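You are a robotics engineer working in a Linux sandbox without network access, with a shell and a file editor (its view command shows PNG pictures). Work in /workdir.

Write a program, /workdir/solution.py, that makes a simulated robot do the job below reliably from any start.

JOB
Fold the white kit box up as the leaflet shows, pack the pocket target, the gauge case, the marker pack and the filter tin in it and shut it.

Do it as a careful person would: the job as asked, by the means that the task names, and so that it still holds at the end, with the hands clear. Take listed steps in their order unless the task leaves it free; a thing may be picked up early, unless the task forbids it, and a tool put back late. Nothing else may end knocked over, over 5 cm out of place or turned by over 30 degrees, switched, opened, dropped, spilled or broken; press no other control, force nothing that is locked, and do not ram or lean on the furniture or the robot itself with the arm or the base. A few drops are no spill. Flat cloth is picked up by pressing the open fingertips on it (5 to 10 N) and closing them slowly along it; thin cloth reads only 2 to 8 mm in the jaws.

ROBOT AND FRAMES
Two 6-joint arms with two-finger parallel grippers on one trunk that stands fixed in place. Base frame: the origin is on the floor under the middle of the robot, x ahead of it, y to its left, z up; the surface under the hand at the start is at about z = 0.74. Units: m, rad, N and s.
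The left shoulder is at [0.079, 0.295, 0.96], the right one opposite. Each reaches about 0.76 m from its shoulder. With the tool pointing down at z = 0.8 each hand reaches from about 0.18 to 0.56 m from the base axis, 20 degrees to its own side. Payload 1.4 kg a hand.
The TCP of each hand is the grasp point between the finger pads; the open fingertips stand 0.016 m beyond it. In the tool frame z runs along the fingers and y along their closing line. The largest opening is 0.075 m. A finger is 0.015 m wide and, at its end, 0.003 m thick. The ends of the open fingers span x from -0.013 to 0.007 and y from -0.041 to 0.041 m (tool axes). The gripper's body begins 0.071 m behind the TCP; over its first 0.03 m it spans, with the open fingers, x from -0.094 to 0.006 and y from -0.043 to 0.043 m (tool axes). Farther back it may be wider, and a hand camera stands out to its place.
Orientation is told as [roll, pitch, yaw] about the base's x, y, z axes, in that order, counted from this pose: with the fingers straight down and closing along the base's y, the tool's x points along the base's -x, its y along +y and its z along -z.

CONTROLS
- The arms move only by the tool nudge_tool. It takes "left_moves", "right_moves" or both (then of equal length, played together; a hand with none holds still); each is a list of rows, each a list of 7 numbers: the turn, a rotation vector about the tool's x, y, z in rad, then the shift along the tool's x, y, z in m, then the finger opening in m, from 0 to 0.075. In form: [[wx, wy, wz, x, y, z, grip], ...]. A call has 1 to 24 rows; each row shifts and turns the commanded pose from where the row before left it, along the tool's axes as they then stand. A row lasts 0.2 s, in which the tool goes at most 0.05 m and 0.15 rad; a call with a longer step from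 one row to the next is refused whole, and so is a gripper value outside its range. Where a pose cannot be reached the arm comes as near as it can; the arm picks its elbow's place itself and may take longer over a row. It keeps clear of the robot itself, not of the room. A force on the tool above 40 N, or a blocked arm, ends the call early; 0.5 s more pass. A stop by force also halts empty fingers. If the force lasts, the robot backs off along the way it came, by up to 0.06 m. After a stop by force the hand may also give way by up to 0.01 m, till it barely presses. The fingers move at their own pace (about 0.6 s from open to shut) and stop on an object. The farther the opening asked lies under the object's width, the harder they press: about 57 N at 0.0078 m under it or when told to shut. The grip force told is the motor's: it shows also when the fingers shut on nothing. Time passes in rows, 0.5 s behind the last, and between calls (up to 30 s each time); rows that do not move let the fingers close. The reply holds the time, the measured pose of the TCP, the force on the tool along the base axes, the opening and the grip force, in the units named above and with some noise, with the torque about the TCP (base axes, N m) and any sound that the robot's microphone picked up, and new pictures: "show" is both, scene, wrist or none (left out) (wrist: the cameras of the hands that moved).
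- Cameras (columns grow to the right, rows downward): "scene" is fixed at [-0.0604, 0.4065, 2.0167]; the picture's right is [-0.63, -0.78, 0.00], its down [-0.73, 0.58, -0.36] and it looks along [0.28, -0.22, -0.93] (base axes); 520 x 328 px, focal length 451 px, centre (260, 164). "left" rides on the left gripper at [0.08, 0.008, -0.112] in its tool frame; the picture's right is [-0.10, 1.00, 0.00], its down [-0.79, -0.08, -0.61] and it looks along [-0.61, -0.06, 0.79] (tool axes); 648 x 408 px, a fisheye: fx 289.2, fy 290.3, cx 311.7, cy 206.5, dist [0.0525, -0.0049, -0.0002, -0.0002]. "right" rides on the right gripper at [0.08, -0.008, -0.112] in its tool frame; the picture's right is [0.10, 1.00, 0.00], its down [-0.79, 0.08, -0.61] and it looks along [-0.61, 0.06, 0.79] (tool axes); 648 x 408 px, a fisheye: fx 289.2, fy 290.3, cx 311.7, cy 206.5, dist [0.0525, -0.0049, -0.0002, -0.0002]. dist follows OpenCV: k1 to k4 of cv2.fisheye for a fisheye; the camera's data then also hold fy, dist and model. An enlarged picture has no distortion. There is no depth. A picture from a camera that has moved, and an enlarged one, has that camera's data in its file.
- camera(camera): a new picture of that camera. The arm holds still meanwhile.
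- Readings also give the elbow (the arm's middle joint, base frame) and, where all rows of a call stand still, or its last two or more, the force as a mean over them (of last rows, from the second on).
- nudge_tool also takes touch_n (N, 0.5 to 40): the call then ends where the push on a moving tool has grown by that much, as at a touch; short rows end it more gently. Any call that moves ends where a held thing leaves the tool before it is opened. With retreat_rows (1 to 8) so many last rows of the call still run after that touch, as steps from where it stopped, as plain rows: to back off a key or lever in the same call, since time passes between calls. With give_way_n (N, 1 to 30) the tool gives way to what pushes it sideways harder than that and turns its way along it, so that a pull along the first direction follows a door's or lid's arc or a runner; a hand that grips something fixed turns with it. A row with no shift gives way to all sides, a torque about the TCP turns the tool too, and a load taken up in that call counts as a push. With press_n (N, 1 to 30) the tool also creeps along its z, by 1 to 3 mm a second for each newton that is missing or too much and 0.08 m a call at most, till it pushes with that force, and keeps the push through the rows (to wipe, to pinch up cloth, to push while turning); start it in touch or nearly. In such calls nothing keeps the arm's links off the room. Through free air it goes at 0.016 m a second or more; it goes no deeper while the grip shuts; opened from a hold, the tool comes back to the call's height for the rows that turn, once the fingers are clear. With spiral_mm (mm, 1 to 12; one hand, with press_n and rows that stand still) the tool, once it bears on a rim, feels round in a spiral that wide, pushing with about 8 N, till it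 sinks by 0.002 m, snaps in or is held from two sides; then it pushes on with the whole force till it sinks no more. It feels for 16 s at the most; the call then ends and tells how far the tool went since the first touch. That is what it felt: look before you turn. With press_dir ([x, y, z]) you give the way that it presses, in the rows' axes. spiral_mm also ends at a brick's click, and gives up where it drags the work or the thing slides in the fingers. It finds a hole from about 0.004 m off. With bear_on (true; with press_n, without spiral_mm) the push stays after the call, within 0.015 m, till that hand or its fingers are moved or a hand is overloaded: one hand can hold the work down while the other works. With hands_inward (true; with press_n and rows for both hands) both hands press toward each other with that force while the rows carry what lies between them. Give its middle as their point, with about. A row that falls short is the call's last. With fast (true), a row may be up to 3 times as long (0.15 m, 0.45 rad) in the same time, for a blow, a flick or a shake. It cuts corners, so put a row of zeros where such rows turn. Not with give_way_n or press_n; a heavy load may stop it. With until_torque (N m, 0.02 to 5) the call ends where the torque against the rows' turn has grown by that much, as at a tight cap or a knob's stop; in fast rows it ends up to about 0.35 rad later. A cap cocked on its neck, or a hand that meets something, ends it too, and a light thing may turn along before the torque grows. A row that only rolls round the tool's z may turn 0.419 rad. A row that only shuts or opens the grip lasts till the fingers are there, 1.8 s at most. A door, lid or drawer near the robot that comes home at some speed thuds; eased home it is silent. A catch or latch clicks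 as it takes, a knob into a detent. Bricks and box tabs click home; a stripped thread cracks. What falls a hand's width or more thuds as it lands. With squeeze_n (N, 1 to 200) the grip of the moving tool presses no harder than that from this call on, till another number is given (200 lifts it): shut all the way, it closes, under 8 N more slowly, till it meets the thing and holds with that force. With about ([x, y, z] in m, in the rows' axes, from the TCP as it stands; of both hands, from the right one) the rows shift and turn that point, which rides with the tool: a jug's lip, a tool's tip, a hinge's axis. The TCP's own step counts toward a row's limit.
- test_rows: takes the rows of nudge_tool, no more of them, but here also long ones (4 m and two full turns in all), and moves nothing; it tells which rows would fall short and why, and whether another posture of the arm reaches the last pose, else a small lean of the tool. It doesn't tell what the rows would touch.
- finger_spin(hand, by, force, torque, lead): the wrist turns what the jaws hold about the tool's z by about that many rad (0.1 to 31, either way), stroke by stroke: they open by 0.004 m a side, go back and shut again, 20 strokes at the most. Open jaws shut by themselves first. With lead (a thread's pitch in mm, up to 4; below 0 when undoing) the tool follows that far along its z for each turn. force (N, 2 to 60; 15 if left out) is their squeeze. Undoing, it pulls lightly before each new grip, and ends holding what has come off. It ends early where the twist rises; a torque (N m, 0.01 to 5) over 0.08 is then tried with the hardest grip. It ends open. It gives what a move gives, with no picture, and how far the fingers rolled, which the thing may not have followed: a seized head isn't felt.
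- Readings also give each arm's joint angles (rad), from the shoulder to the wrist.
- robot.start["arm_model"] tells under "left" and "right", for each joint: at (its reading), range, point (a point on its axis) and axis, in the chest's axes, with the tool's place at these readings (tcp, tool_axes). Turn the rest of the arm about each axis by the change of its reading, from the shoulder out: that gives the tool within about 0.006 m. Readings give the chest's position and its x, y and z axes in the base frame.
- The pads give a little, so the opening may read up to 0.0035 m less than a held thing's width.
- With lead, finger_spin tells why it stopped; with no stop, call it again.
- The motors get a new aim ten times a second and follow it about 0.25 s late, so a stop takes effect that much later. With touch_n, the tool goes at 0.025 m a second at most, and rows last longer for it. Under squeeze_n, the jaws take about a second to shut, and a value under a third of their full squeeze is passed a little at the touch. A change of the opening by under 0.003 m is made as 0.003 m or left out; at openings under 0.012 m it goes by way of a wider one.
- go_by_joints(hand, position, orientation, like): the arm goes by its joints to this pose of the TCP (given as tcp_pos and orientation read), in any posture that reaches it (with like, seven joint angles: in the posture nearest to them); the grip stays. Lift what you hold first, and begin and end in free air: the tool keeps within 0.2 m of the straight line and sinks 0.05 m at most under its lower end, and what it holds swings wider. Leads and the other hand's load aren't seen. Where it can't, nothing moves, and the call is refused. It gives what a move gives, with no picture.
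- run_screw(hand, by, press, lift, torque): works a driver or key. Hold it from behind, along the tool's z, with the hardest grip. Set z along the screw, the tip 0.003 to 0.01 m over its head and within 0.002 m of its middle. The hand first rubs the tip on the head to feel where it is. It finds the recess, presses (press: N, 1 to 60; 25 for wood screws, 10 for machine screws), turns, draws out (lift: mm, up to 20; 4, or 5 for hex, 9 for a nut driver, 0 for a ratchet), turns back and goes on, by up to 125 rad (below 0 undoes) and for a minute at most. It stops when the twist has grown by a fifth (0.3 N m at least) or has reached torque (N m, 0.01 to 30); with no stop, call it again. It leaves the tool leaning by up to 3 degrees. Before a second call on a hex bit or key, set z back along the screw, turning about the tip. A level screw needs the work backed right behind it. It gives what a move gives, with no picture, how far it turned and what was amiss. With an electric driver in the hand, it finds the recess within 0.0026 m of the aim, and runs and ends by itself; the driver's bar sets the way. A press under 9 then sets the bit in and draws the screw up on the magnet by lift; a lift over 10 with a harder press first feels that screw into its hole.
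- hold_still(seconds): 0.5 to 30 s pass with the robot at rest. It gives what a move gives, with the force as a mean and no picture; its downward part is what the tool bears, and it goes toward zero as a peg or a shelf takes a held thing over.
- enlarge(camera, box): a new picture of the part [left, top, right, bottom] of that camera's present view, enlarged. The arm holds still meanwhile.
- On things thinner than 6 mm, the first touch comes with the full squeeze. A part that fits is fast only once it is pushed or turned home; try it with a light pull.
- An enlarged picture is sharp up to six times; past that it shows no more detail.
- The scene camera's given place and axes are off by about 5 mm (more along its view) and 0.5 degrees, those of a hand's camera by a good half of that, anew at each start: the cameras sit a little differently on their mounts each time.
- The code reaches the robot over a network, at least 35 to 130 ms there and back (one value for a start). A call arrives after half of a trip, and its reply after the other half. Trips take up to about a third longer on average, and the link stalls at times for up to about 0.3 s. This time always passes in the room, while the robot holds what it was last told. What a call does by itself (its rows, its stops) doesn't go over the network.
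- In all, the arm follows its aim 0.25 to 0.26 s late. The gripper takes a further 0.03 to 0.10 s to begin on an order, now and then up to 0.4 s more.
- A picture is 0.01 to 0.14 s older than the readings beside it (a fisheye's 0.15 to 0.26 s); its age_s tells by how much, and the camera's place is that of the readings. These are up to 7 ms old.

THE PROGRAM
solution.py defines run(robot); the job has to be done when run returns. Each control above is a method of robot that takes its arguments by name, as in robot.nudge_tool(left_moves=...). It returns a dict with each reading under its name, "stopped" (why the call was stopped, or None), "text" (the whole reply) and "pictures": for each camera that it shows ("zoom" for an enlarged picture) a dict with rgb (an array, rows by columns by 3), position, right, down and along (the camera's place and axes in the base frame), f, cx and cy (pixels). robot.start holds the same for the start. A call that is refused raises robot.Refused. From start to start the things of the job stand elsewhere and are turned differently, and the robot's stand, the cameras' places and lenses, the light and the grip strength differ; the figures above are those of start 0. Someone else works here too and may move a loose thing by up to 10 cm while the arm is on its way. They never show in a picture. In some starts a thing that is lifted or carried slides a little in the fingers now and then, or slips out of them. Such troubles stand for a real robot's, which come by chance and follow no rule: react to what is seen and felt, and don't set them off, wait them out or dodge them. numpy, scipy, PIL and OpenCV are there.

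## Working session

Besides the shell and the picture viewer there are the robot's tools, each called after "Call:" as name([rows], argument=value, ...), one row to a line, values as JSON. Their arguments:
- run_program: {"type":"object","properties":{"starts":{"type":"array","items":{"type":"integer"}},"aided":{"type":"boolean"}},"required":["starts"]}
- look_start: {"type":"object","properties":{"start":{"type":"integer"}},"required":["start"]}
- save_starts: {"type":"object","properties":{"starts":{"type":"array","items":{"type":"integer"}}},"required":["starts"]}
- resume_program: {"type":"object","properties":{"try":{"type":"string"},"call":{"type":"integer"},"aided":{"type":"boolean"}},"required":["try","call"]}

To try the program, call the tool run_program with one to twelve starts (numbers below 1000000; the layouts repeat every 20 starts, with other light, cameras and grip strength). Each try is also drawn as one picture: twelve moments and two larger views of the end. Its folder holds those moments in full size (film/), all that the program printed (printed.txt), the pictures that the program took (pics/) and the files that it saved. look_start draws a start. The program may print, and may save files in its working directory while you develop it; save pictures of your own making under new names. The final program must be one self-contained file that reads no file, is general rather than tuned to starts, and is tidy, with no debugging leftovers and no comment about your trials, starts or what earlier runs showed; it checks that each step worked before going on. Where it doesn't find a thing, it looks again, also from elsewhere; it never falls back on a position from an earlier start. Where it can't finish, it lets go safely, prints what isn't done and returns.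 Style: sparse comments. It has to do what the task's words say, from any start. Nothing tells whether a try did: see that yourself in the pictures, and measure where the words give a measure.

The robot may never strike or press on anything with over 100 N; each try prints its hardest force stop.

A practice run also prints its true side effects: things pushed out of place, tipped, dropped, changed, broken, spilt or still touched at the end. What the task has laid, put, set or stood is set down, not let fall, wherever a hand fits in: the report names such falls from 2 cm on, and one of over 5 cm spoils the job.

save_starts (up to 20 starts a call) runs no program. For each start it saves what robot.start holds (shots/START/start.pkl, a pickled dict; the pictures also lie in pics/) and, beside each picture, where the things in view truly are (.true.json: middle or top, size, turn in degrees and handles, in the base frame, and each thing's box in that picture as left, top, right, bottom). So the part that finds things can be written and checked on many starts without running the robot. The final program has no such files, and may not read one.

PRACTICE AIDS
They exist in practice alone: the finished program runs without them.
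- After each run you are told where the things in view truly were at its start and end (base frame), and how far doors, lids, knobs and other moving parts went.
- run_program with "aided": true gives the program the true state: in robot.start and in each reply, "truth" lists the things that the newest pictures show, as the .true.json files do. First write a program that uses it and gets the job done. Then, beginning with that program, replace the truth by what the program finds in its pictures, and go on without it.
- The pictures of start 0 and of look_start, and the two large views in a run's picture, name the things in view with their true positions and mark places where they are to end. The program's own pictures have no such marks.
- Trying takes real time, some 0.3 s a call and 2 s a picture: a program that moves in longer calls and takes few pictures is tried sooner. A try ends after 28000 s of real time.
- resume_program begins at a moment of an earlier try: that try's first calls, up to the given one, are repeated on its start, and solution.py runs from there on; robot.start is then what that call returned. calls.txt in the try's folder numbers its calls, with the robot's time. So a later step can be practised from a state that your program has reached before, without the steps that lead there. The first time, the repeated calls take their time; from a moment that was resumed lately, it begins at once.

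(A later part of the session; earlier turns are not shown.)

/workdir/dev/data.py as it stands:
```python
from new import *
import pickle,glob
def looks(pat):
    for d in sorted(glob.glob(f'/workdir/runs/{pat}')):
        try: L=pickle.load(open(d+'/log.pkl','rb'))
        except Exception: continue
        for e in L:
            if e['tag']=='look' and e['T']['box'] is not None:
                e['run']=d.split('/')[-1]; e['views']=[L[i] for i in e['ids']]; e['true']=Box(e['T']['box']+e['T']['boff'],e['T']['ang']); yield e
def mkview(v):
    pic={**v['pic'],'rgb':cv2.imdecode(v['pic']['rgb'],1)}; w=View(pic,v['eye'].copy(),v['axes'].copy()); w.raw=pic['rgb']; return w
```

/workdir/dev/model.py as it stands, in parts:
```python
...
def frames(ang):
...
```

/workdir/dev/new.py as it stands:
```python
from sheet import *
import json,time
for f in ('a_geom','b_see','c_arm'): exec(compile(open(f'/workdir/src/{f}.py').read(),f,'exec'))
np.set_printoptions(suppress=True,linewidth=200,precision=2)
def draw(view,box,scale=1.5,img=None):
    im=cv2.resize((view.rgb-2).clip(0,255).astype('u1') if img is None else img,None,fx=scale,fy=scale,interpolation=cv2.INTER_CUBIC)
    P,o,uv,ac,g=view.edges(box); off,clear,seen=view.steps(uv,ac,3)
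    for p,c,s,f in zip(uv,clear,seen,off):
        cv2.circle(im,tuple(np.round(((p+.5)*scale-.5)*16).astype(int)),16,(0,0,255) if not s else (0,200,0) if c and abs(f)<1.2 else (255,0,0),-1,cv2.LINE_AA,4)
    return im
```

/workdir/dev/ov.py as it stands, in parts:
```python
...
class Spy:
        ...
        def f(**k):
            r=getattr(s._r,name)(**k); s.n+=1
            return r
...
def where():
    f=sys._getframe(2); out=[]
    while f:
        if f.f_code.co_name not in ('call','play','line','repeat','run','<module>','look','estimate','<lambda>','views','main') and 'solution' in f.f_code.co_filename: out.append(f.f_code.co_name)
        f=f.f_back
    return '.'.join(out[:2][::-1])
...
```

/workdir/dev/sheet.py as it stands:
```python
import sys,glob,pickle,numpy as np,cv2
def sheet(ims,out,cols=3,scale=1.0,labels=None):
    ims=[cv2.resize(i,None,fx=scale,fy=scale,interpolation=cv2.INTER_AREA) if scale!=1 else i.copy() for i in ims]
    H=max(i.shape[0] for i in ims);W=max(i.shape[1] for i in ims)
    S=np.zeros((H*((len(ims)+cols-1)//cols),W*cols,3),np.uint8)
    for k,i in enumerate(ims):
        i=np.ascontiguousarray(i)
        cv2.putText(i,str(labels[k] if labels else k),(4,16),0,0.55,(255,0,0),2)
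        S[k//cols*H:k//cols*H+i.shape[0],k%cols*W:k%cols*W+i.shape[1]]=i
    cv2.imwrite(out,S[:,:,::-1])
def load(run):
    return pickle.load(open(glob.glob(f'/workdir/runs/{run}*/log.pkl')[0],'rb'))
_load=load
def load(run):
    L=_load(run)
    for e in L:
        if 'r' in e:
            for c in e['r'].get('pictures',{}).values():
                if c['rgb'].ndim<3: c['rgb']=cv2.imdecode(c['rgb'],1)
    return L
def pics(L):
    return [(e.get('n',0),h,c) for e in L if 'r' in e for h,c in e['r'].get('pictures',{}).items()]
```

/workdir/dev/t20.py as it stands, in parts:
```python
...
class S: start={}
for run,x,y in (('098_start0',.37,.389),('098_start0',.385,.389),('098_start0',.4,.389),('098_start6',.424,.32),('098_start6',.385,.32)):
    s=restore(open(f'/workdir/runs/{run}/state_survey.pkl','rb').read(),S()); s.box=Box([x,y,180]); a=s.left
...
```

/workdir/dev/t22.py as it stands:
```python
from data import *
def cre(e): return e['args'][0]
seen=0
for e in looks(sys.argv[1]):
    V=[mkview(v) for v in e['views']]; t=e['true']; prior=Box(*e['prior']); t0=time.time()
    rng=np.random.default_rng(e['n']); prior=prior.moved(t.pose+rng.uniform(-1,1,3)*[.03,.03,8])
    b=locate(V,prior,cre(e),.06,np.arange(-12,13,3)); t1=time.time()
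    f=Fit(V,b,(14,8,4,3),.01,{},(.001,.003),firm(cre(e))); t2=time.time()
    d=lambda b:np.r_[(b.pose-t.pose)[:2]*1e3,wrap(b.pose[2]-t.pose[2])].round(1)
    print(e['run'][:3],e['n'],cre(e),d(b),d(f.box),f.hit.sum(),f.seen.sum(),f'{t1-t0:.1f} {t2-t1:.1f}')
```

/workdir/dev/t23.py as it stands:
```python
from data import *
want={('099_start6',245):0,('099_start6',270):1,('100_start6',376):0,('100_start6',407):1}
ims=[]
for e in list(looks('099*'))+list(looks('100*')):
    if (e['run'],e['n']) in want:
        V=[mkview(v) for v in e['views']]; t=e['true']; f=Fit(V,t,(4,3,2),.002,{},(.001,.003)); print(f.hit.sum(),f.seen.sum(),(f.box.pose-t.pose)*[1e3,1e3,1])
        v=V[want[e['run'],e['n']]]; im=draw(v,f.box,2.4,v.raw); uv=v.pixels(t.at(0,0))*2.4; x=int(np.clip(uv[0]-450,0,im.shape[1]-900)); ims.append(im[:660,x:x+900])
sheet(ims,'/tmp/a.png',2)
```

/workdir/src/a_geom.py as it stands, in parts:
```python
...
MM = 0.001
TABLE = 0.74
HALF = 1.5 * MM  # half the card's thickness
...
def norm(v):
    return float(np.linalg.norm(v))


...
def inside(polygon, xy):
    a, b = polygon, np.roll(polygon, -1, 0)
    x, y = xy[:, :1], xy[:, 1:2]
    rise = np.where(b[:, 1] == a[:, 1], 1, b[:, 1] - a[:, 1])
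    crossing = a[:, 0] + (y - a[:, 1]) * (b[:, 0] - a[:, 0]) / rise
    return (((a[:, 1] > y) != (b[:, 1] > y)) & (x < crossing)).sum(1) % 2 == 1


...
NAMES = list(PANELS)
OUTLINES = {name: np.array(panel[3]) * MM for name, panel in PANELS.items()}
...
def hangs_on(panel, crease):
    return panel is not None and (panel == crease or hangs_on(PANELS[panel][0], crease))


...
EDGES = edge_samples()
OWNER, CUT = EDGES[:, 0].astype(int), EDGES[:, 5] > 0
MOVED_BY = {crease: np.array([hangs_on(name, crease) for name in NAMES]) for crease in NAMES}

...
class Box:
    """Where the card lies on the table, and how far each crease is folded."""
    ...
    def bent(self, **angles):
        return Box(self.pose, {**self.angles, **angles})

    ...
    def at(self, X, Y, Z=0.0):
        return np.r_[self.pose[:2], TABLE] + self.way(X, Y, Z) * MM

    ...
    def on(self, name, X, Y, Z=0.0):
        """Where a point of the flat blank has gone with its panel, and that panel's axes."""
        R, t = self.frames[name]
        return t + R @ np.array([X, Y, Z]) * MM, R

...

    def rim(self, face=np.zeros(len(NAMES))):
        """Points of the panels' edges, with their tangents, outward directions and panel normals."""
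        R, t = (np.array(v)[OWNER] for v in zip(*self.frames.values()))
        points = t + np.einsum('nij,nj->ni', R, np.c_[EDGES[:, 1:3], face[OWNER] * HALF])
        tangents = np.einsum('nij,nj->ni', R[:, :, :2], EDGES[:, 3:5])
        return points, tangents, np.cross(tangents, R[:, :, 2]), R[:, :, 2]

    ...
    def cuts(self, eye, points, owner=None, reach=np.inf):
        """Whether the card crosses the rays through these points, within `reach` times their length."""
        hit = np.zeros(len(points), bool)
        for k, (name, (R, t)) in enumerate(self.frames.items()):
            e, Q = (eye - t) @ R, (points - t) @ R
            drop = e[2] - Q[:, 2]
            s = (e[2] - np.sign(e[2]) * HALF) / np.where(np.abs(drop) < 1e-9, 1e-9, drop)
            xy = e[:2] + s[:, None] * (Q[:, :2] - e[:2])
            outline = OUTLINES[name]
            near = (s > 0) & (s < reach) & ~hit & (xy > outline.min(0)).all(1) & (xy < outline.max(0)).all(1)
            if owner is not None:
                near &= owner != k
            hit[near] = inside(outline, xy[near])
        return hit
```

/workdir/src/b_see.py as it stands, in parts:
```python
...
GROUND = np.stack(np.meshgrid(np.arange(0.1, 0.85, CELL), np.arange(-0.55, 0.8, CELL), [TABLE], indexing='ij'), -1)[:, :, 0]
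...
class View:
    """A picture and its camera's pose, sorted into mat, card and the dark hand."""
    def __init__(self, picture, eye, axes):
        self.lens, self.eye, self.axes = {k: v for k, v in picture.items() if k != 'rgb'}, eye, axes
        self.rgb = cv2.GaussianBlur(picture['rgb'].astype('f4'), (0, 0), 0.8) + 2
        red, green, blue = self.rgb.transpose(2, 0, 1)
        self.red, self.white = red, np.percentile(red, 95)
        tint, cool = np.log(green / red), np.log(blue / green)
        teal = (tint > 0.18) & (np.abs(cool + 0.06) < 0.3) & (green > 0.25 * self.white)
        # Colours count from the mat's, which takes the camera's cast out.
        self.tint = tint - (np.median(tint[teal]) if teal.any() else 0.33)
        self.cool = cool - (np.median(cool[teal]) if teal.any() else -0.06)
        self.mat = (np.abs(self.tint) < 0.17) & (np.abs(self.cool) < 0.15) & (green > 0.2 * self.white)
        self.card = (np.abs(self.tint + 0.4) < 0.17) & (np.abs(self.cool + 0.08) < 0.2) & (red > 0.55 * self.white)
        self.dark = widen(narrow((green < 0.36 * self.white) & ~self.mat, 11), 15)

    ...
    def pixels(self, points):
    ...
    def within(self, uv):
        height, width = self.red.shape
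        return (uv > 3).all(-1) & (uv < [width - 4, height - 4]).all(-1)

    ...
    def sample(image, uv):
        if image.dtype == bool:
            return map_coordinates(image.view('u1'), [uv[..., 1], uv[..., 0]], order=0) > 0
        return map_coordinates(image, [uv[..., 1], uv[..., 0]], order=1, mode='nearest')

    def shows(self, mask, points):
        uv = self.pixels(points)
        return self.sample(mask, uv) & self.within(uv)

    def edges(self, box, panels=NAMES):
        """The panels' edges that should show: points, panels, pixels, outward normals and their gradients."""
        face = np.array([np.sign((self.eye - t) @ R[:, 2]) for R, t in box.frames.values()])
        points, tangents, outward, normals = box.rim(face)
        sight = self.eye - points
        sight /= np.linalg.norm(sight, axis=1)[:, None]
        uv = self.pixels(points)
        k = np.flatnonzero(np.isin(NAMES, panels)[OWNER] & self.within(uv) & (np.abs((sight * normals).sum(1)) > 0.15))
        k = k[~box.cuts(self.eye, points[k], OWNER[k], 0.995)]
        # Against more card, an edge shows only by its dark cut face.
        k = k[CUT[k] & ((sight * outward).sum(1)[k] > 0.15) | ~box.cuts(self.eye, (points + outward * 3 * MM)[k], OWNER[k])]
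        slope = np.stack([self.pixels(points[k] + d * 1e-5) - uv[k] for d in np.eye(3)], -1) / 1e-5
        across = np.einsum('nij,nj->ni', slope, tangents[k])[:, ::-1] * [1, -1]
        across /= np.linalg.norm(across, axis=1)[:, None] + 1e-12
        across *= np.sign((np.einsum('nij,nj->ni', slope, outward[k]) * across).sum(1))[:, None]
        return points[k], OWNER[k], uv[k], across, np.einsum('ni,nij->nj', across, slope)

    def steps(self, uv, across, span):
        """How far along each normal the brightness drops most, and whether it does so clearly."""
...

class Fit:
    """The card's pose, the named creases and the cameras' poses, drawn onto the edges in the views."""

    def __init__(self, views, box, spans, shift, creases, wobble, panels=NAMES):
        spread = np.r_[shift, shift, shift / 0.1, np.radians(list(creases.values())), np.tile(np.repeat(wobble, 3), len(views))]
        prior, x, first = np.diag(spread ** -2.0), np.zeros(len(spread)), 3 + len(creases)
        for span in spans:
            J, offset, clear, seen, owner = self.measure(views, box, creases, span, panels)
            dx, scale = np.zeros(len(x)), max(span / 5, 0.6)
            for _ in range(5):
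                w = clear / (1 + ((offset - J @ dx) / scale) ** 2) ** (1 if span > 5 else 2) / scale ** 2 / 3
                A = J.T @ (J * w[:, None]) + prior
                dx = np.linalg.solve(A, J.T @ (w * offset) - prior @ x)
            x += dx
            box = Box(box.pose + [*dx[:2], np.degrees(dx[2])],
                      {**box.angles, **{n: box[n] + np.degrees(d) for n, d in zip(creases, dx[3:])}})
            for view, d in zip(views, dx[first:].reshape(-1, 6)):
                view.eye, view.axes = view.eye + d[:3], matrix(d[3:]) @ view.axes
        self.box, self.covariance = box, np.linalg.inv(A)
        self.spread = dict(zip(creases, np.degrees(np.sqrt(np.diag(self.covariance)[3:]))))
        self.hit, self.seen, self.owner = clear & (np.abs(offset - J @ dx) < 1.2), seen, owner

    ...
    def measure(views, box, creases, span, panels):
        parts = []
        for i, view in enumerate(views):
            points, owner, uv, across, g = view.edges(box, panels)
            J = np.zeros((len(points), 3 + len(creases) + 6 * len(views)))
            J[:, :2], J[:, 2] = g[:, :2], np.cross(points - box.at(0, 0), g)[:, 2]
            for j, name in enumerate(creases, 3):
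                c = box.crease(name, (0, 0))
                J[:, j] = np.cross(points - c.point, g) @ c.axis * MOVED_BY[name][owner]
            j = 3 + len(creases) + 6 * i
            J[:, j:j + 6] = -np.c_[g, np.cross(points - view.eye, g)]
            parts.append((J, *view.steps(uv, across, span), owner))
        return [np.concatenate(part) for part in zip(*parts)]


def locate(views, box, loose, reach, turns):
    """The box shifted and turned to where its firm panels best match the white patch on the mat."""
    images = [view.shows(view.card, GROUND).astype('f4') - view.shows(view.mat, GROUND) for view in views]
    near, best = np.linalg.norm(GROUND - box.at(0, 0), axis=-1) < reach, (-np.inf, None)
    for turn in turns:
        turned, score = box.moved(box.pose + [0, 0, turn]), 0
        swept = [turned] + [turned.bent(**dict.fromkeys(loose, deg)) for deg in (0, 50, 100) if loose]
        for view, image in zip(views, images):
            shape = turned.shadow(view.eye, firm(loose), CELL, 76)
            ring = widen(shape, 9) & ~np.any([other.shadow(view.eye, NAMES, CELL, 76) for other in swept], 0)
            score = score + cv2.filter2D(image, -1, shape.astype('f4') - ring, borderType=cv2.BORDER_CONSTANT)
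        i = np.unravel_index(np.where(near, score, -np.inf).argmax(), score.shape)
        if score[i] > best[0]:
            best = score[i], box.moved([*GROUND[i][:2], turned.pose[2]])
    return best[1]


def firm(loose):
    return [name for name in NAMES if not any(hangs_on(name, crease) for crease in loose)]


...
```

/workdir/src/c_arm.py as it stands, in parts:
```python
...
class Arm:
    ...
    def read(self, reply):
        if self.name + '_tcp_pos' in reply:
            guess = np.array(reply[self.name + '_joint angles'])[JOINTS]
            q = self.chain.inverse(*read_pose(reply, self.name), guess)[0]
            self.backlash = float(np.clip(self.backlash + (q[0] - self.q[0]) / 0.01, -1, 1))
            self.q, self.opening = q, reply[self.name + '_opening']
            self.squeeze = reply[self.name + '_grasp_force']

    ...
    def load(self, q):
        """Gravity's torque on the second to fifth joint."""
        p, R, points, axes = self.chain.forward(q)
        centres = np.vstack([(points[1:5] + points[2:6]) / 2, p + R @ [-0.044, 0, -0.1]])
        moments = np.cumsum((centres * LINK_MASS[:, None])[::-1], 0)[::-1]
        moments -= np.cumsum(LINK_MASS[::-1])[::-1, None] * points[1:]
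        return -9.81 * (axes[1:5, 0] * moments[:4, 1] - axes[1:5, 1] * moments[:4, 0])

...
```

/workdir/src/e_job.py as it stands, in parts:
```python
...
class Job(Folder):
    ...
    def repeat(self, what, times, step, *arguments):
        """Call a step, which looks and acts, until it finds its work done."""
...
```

View /tmp/a.png

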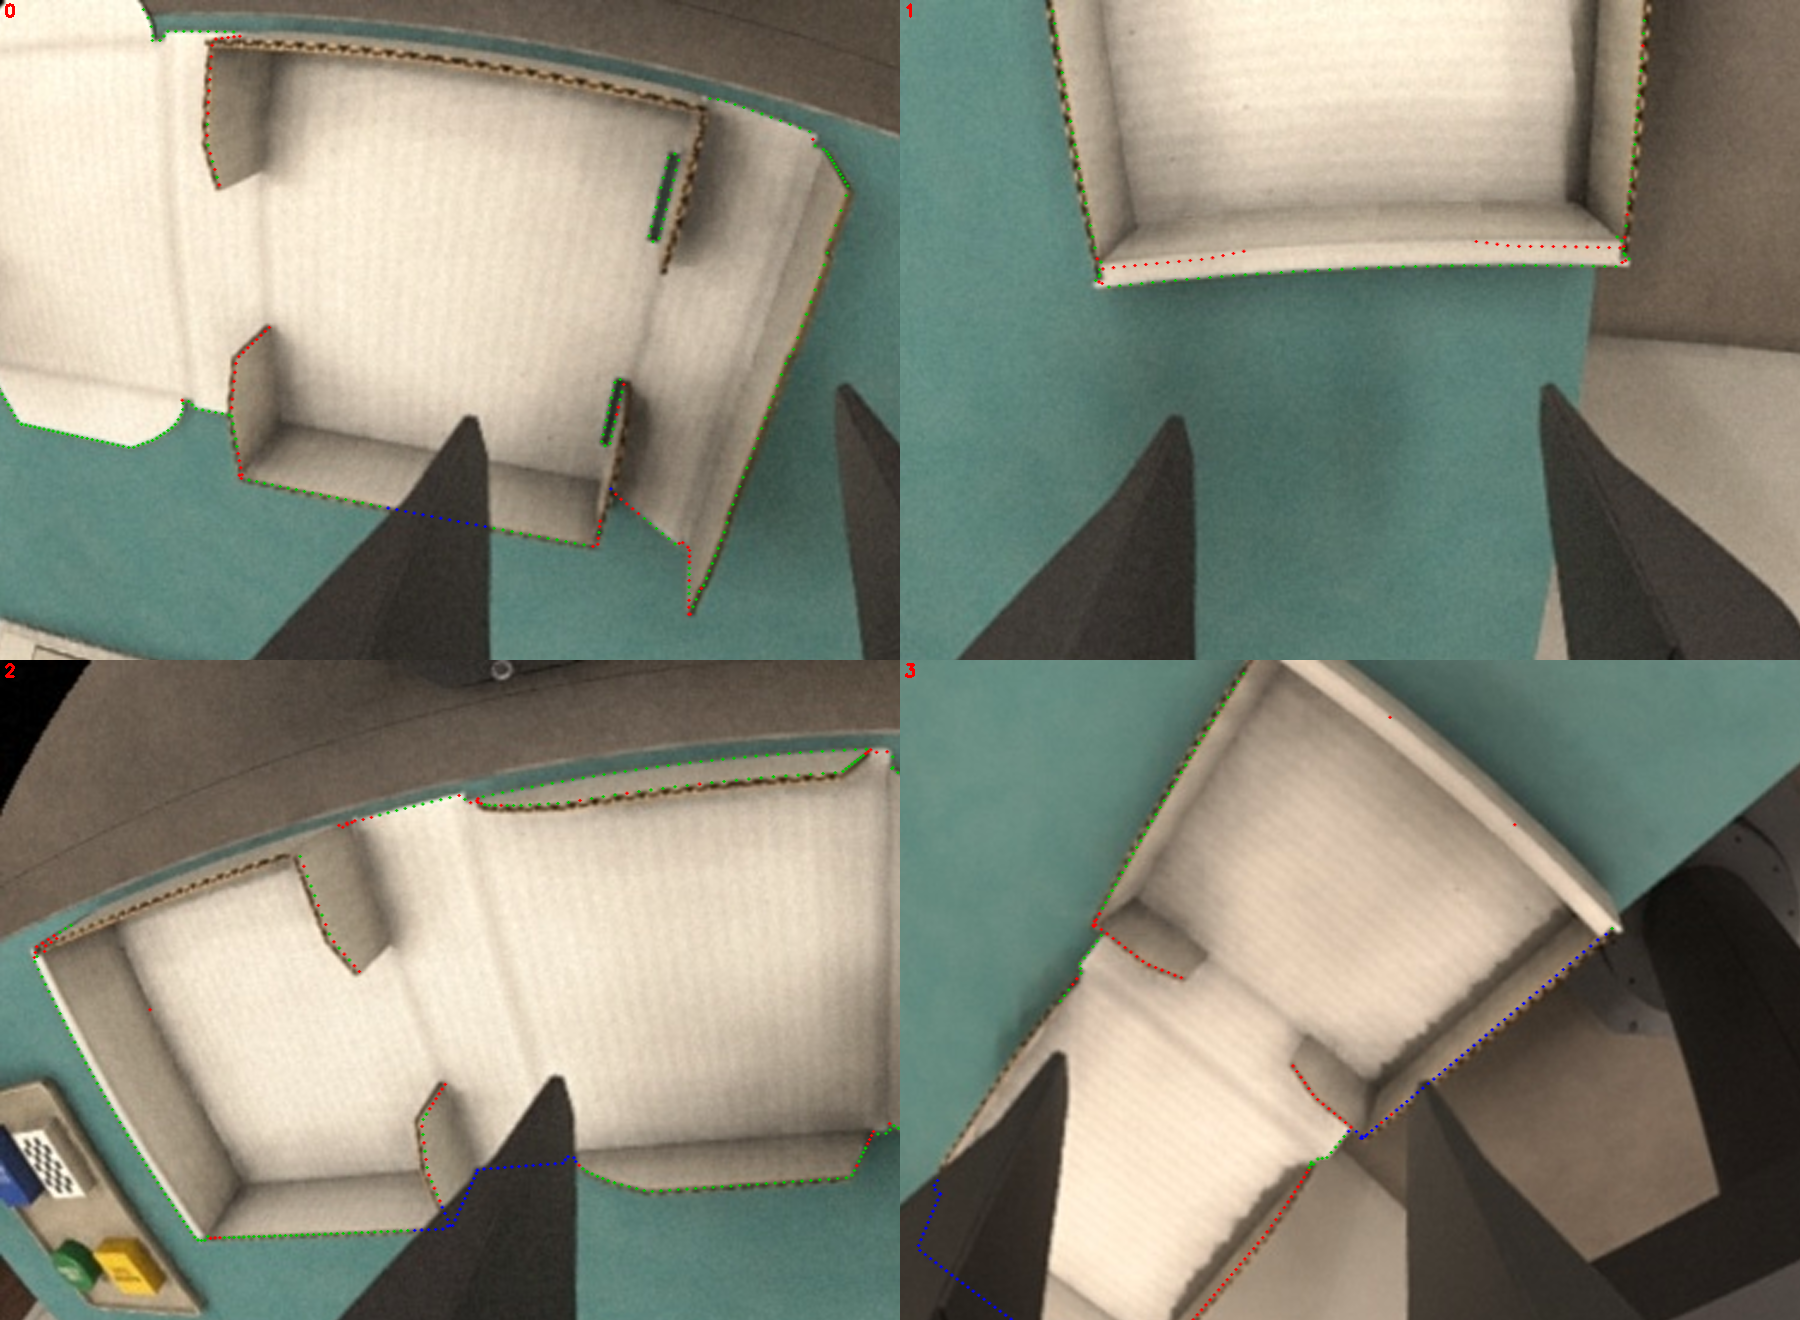

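```bash
cd /workdir/dev; ls ../runs/100_start6/pics | head -6; ls ../runs/100_start6/pics | wc -l; ls ../runs/098_start6/pics | wc -l; du -sh ../runs; df -h /workdir | tail -1; cat > t24.py <<'E'
from data import *
e=[e for e in looks('100*') if e['n']==376][0]; print([v['n'] for v in e['views']])
E
./py t24.py; ls ../runs/100_start6/pics | grep png | sed -n 18,28p
```

```text
344_left.json
344_left.png
345_left.json
345_left.png
346_left.json
346_left.png
118
220
872M	../runs
/dev/vda        252G  2.4G   79G   3% /
[374, 375, 376]
408_left.png
409_left.png
418_left.png
419_left.png
421_left.png
431_left.png
432_left.png
433_left.png
434_left.png
435_left.png
436_left.png
```

```bash
cd /workdir/dev; cat > data.py <<'E'
from new import *
import pickle,glob
def attach(d,L):
    J=[(np.array(json.load(open(f))['position']),f[:-4]+'png') for f in sorted(glob.glob(d+'/pics/*.json')) if 'true' not in f]; k=0
    for e in L:
        if e['tag']=='view':
            for j in range(k,len(J)):
                if np.abs(J[j][0]-e['pic']['position']).max()<1.1e-4: e['file']=J[j][1]; k=j+1; break
def logs(pat):
    for d in sorted(sum((glob.glob(f'/workdir/runs/{p}*') for p in pat.split(',')),[])):
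        try: L=pickle.load(open(d+'/log.pkl','rb'))
        except Exception: continue
        attach(d,L); yield d.split('/')[-1],L
def looks(pat):
    for run,L in logs(pat):
        for e in L:
            if e['tag']=='look' and e['T']['box'] is not None:
                e['run']=run; e['views']=[L[i] for i in e['ids']]; e['true']=Box(e['T']['box']+e['T']['boff'],e['T']['ang']); yield e
def mkview(v):
    pic={**v['pic'],'rgb':cv2.imread(v['file'])[...,::-1].copy() if 'file' in v else cv2.imdecode(v['pic']['rgb'],1)}
    w=View(pic,v['eye'].copy(),v['axes'].copy()); w.raw=pic['rgb']; return w
E
cat > t24.py <<'E'
from data import *
ims=[]
for pat,n,k in (('099',245,0),('100',407,1),('098_start0',None,0)):
    E=list(looks(pat)); e=[e for e in E if e['n']==n or n is None][-1]; print(['file' in v for v in e['views']])
    v=mkview(e['views'][k]); uv=v.pixels(e['true'].at(0,0)); x=int(np.clip(uv[0]-160,0,328)); c=lambda a:cv2.resize(a[:240,x:x+320],None,fx=1.9,fy=1.9,interpolation=cv2.INTER_CUBIC)
    g=lambda a:np.repeat(np.clip(a*255,0,255).astype('u1')[...,None],3,2)
    ims+=[c(v.raw),c(g((-v.cool+.1)/.6)),c(g((-v.tint+.1)/.8))]
sheet(ims,'/tmp/a.png',3)
E
./py t24.py
```

```text
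[True, True, True]
[True, True, True]
[True, True, True]
```

View /tmp/a.png

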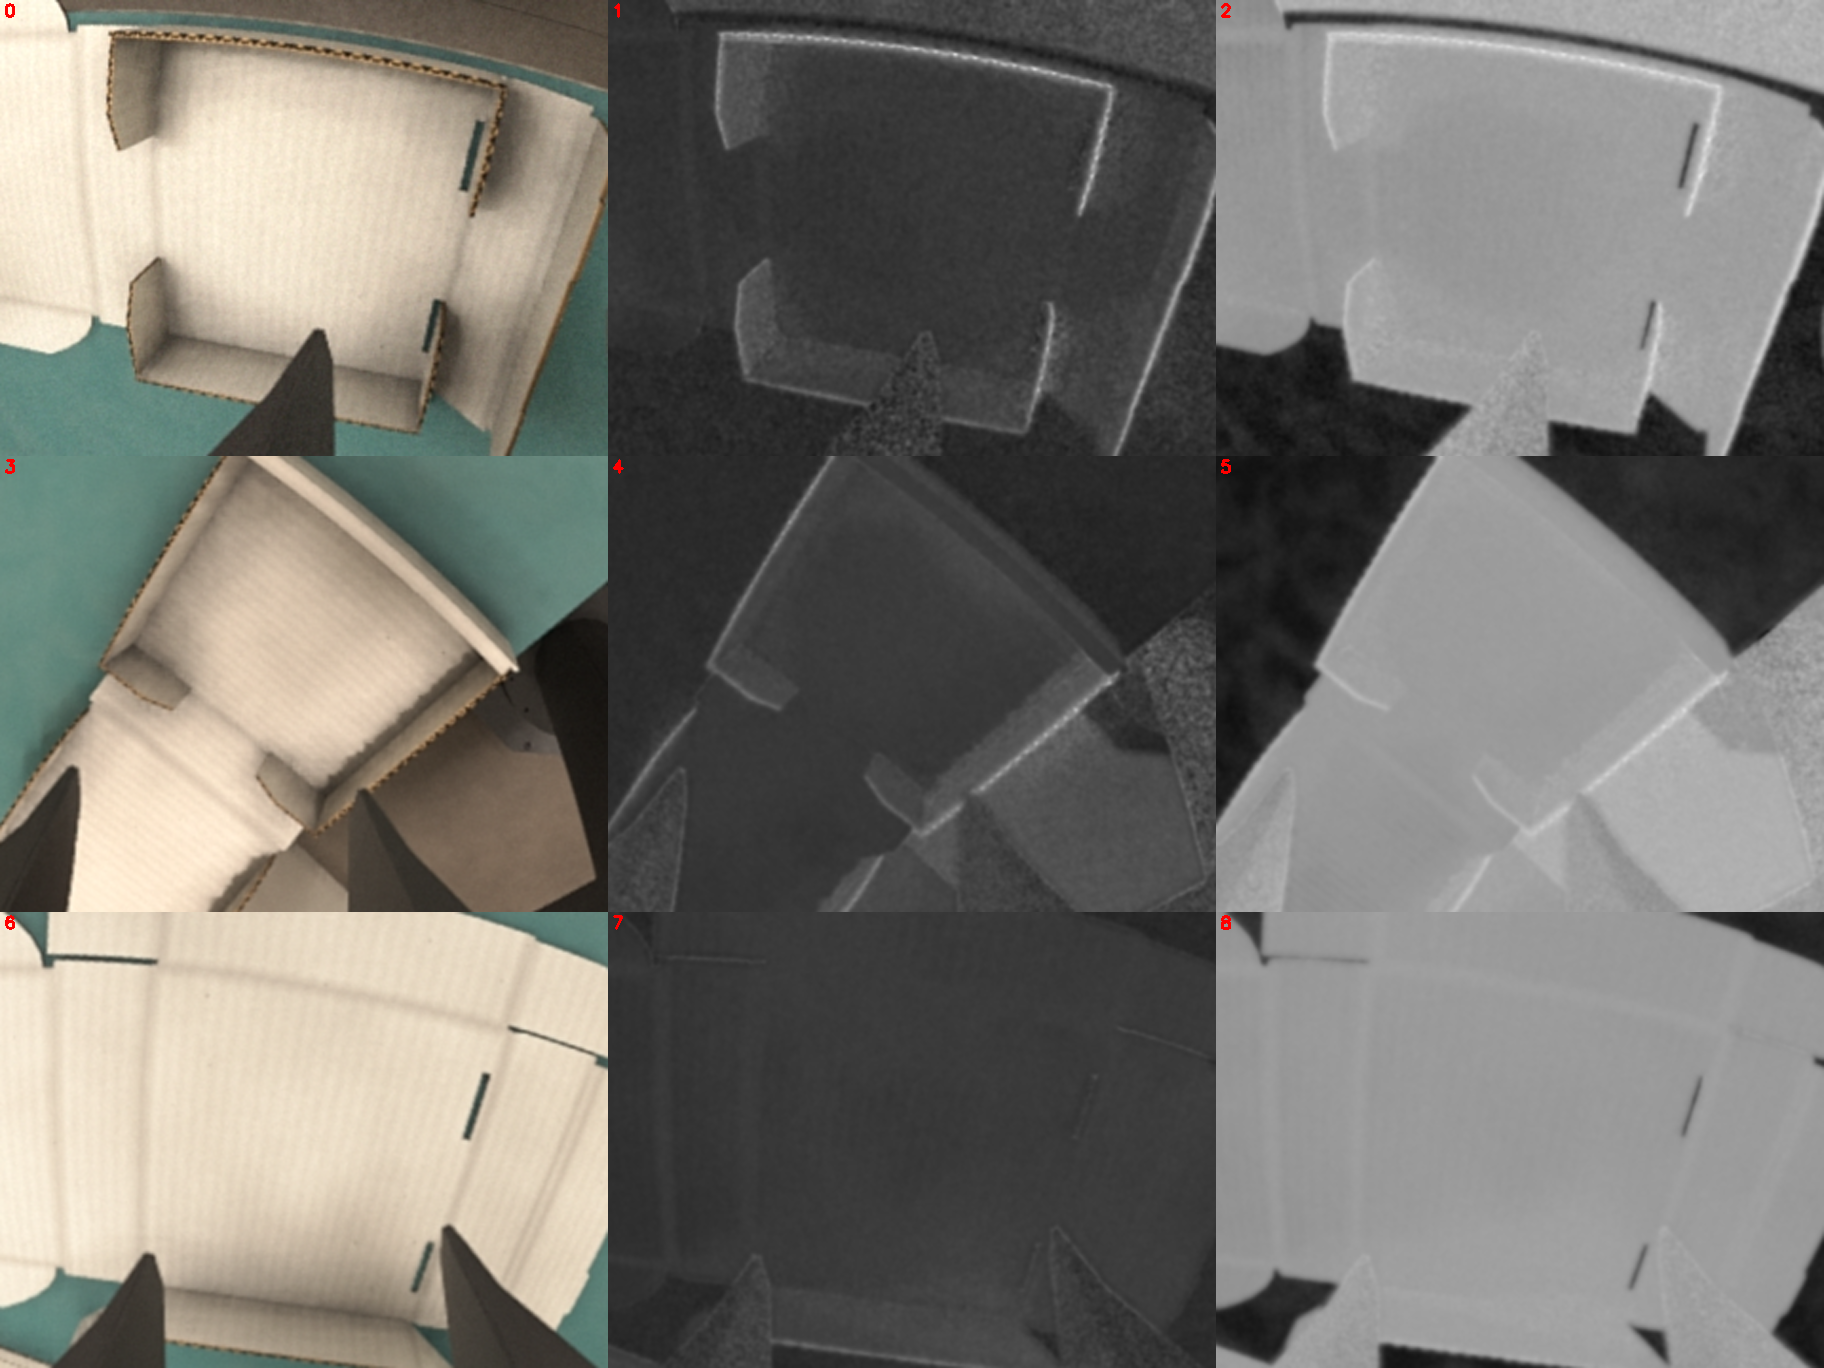

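```bash
cd /workdir/src; python3 - <<'E'
p='a_geom.py'; s=open(p).read()
def rep(a,b):
    global s
    assert s.count(a)==1,a
    s=s.replace(a,b)
rep("s = (e[2] - np.sign(e[2]) * HALF) / np.where","s = e[2] / np.where")
rep('''    def rim(self, face=np.zeros(len(NAMES))):''','''    def rim(self):''')
rep('''        points = t + np.einsum('nij,nj->ni', R, np.c_[EDGES[:, 1:3], face[OWNER] * HALF])
        tangents = np.einsum('nij,nj->ni', R[:, :, :2], EDGES[:, 3:5])
''','''        points = t + np.einsum('nij,nj->ni', R[:, :, :2], EDGES[:, 1:3])
        tangents = np.einsum('nij,nj->ni', R[:, :, :2], EDGES[:, 3:5])
''')
rep('''            outline = OUTLINES[name]
            near =''','''            outline = OUTLINES[name]
            near =''')
rep('''            hit[near] = inside(outline, xy[near])
''','''            if near.any():
                hit[near] = inside(outline, xy[near])
''')
open(p,'w').write(s)

p='b_see.py'; s=open(p).read()
a=s.index('    def edges(self'); b=s.index('class Fit')
s=s[:a]+'''    def edges(self, box, panels, span):
        """For each edge point of these panels that should show: the point, its panel, its pixel's shift per
        shift of the point, and how strongly an edge shows at each half pixel across it (1 is clear)."""
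        k = np.flatnonzero(np.isin(NAMES, panels)[OWNER])
        points, tangents, outward, normals = (part[k] for part in box.rim())
        sight = (self.eye - points) / np.linalg.norm(self.eye - points, axis=1)[:, None]
        facing = (sight * normals).sum(1)
        # A raised edge shows by its brown cut face, any other only where there is no more card behind it.
        brown = CUT[k] & ((sight * outward).sum(1) > 0.35) & (points[:, 2] > TABLE + 0.006)
        points = points + normals * (HALF * np.sign(facing) * ~brown)[:, None]
        uv = self.pixels(points)
        shown = self.within(uv) & ~self.sample(self.dark, uv) & ~box.cuts(self.eye, points, OWNER[k], 0.99)
        shown &= brown | (np.abs(facing) > 0.15) & ~box.cuts(self.eye, points + outward * 3 * MM, OWNER[k])
        points, tangents, outward, uv, brown = (part[shown] for part in (points, tangents, outward, uv, brown))
        slope = np.stack([self.pixels(points + d * 1e-5) - uv for d in np.eye(3)], -1) / 1e-5
        across = np.einsum('nij,nj->ni', slope, tangents)[:, ::-1] * [1, -1]
        across /= np.linalg.norm(across, axis=1)[:, None] + 1e-12
        across *= np.where((np.einsum('nij,nj->ni', slope, outward) * across).sum(1) < 0, -1, 1)[:, None]
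        s = np.arange(-span - 3, span + 3.01, 0.5) - 0.37 * ~brown[:, None]
        line = uv[:, None] + s[..., None] * across[:, None]
        red, cool = self.sample(self.red, line), self.sample(self.cool, line)
        drop = (red[:, 4:-8] - red[:, 8:-4]) / (0.1 * self.white)
        ridge = (np.minimum(cool[:, :-12], cool[:, 12:]) - cool[:, 6:-6]) / 0.04
        strength = np.where(brown[:, None], ridge, drop) * ~self.sample(self.dark, line[:, 6:-6])
        return points, OWNER[k][shown], np.einsum('ni,nij->nj', across, slope), strength


'''+s[b:]
a=s.index('            points, owner, uv, across, g'); b=s.index('            J = np.zeros((len(points)')
s=s[:a]+'''            points, owner, g, strength = view.edges(box, panels, span)
'''+s[b:]
rep("parts.append((J, *view.steps(uv, across, span), owner))","parts.append((J, *peaks(strength, span), owner))")
rep("J, offset, clear, seen, owner = self","J, offset, clear, owner = self")
rep("self.hit, self.seen, self.owner = clear & (np.abs(offset - J @ dx) < 1.2), seen, owner","self.hit, self.owner = clear & (np.abs(offset - J @ dx) < 1.2), owner")
rep('''class Fit:''','''def peaks(strength, span):
    """Where along each row the edge lies, in pixels, and whether it is clear."""
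    s = np.linspace(-span, span, strength.shape[1])
    i, j = np.arange(len(strength)), np.argmax(strength * np.exp(-0.5 * (s / span) ** 2), 1).clip(1, len(s) - 2)
    a, b, c = strength[i, j - 1], strength[i, j], strength[i, j + 1]
    return s[j] + 0.25 * np.clip((a - c) / np.minimum(a - 2 * b + c, -1e-6), -1, 1), (b > 1) & (a > 0) & (c > 0)


class Fit:''')
rep("images = [view.shows(view.card, GROUND).astype('f4') - view.shows(view.mat, GROUND) for view in views]","mats = [view.shows(view.mat, GROUND).astype('f4') for view in views]")
rep("for view, image in zip(views, images):","for view, mat in zip(views, mats):")
rep("cv2.filter2D(image, -1, shape.astype('f4') - ring,","cv2.filter2D(mat, -1, ring.astype('f4') - shape,")
rep('''        self.card = (np.abs(self.tint + 0.4) < 0.17) & (np.abs(self.cool + 0.08) < 0.2) & (red > 0.55 * self.white)
''','')
rep('''def firm(loose):''','''def support(views, box, panels):
    """How much the views speak for these panels lying as the box has them."""
    score = 0.0
    for view in views:
        points, owner, _, strength = view.edges(box, panels, 2)
        score += (np.clip(strength.max(1), 0, 1.5) - 0.75).sum()
        faces = np.concatenate([box.on(name, 0, 0)[0] + FACES[name] @ box.frames[name][1][:, :2].T for name in panels])
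        score -= view.shows(view.mat, faces).sum()
    return score


def firm(loose):''')
open(p,'w').write(s)
p='a_geom.py'; s=open(p).read()
rep("MOVED_BY =","""FACES = {name: 0.85 * EDGES[OWNER == k][::2, 1:3] + 0.15 * OUTLINES[name].mean(0) for k, name in enumerate(NAMES)}
MOVED_BY =""")
open(p,'w').write(s)
p='../dev/new.py'; s=open(p).read()
a=s.index('    P,o,uv')
s=s[:a]+'''    P,o,g,st=view.edges(box,NAMES,3); off,clear=peaks(st,3)
    for p,c,f in zip(view.pixels(P),clear,off):
        cv2.circle(im,tuple(np.round(((p+.5)*scale-.5)*16).astype(int)),16,(0,200,0) if c and abs(f)<1.2 else (255,0,0),-1,cv2.LINE_AA,4)
    return im
'''
open(p,'w').write(s)
E
cd ../dev; sed -i 's/f.seen.sum()/len(f.hit)/' t22.py t23.py; ./py t23.py; cat > t25.py <<'E'
from data import *
# score curves at the true pose
for e in list(looks(sys.argv[1]))[::int(sys.argv[2])]:
    V=[mkview(v) for v in e['views']]; t=Fit(V,e['true'],(4,3),.002,{},(.001,.003)).box; C=e['args'][0]; out=''; t0=time.time()
    for n in C:
        if n=='top': continue
        A=np.arange(-60 if 'ear' in n else -4,150,4.); P=[m for m in firm([c for c in C if c!=n and hangs_on(c,n)]) if hangs_on(m,n)]
        S=np.array([support(V,t.bent(**{n:a}),P) for a in A]); i=S.argmax(); far=np.abs(A-t[n])>12; j=np.where(far,S,-999).argmax()
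        out+=f' {n} {t[n]:.0f}:{A[i]:.0f} {S[i]:.0f}/{S[j]:.0f}@{A[j]:.0f}'+('  <<<' if abs(A[i]-t[n])>6 else '')
    print(e['run'][:3],e['n'],out,f'{time.time()-t0:.1f}')
E
./py t25.py 098_start6 2 | head -18; ./py t25.py 099,100 2
```

```text
734 943 [ 0.37 -0.31  0.27]
520 698 [-0.46  0.97  0.18]
649 900 [-0.7   1.44 -0.05]
582 871 [-0.33  1.61 -0.02]
098 27  0.0Traceback (most recent call last):
  File "/workdir/dev/t25.py", line 8, in <module>
    S=np.array([support(V,t.bent(**{n:a}),P) for a in A]); i=S.argmax(); far=np.abs(A-t[n])>12; j=np.where(far,S,-999).argmax()
                ~~~~~~~^^^^^^^^^^^^^^^^^^^^^
  File "b_see", line 172, in support
IndexError: too many indices for array: array is 1-dimensional, but 2 were indexed
Traceback (most recent call last):
  File "/workdir/dev/t25.py", line 8, in <module>
    S=np.array([support(V,t.bent(**{n:a}),P) for a in A]); i=S.argmax(); far=np.abs(A-t[n])>12; j=np.where(far,S,-999).argmax()
                ~~~~~~~^^^^^^^^^^^^^^^^^^^^^
  File "b_see", line 172, in support
IndexError: too many indices for array: array is 1-dimensional, but 2 were indexed
```

```bash
cd /workdir/src; sed -i 's|faces = np.concatenate(\[box.on(name, 0, 0)\[0\] + FACES\[name\] @ box.frames\[name\]\[1\]\[:, :2\].T for name in panels\])|faces = np.concatenate([t + FACES[name] @ R[:, :2].T for name, (R, t) in box.frames.items() if name in panels])|' b_see.py; cd ../dev; ./py t25.py 098_start6 2 | head -18; ./py t25.py 099,100 2
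```

```text
098 27  0.0
098 48  sideR 35:32 64/4@-4 fearR -0:0 24/-14@-48 bearR 0:-4 20/8@-12 1.2
098 79  sideR 91:92 101/-17@108 fearR -30:-32 39/-16@44 bearR -30:-28 26/-15@80 1.2
098 102  sideL 9:12 96/30@24 fearL 0:8 20/3@-12  <<< bearL 0:0 44/20@16 1.2
098 127  sideL 79:80 69/-66@0 fearL -1:0 31/-17@44 bearL -1:0 17/-6@12 1.3
098 152  sideL 90:88 145/-110@-4 0.4
098 171  fearL 87:88 37/-6@100 sideL 90:88 101/-96@104 0.8
098 187  bearR -30:-28 25/-2@-60 sideR 89:88 71/-35@68 0.7
098 213  bearL 89:88 34/-23@108 sideL 91:92 91/-57@104 0.8
098 227  front -0:-4 44/23@16 inner 12:8 102/66@24 0.7
098 269  front 52:56 7/4@68 inner 78:80 148/109@92 0.7
098 329  front 52:60 9/9@64  <<< inner 79:80 153/116@92 0.7
098 388  front 52:52 5/4@64 inner 79:80 151/114@92 0.7
098 448  front 52:60 4/2@68  <<< inner 79:80 153/117@92 0.8
098 501  front 52:60 6/4@68  <<< inner 79:80 151/115@92 0.7
099 216  front 0:-4 46/26@16 inner -0:-4 103/0@16 0.7
099 245  front 44:44 32/20@56 inner 48:48 156/32@148 0.7
099 277  sideR 91:92 81/-16@108 0.4
099 294  wingR 0:-4 102/54@16 0.3
099 316  wingR 15:4 103/102@28  <<< 0.3
099 340  wingL 19:0 51/51@0  <<< 0.3
099 366  wingL 60:60 90/1@148 0.4
099 392  wingL 65:64 90/13@148 0.4
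100 305  wingR 10:0 103/97@24  <<< 0.3
100 329  wingR 96:96 85/-59@108 0.2
100 353  wingL 95:96 73/0@108 0.2
100 376  flap 66:68 102/-25@4 0.2
100 382  back -0:-4 37/15@16 lid 0:0 177/-69@148 flap 66:64 56/-5@52 1.0
100 407  back 37:36 30/25@24 lid -1:0 166/9@132 0.8
100 494  back 88:84 88/7@136 lid 94:92 155/94@108 flap 86:72 35/35@72  <<< 1.1
```

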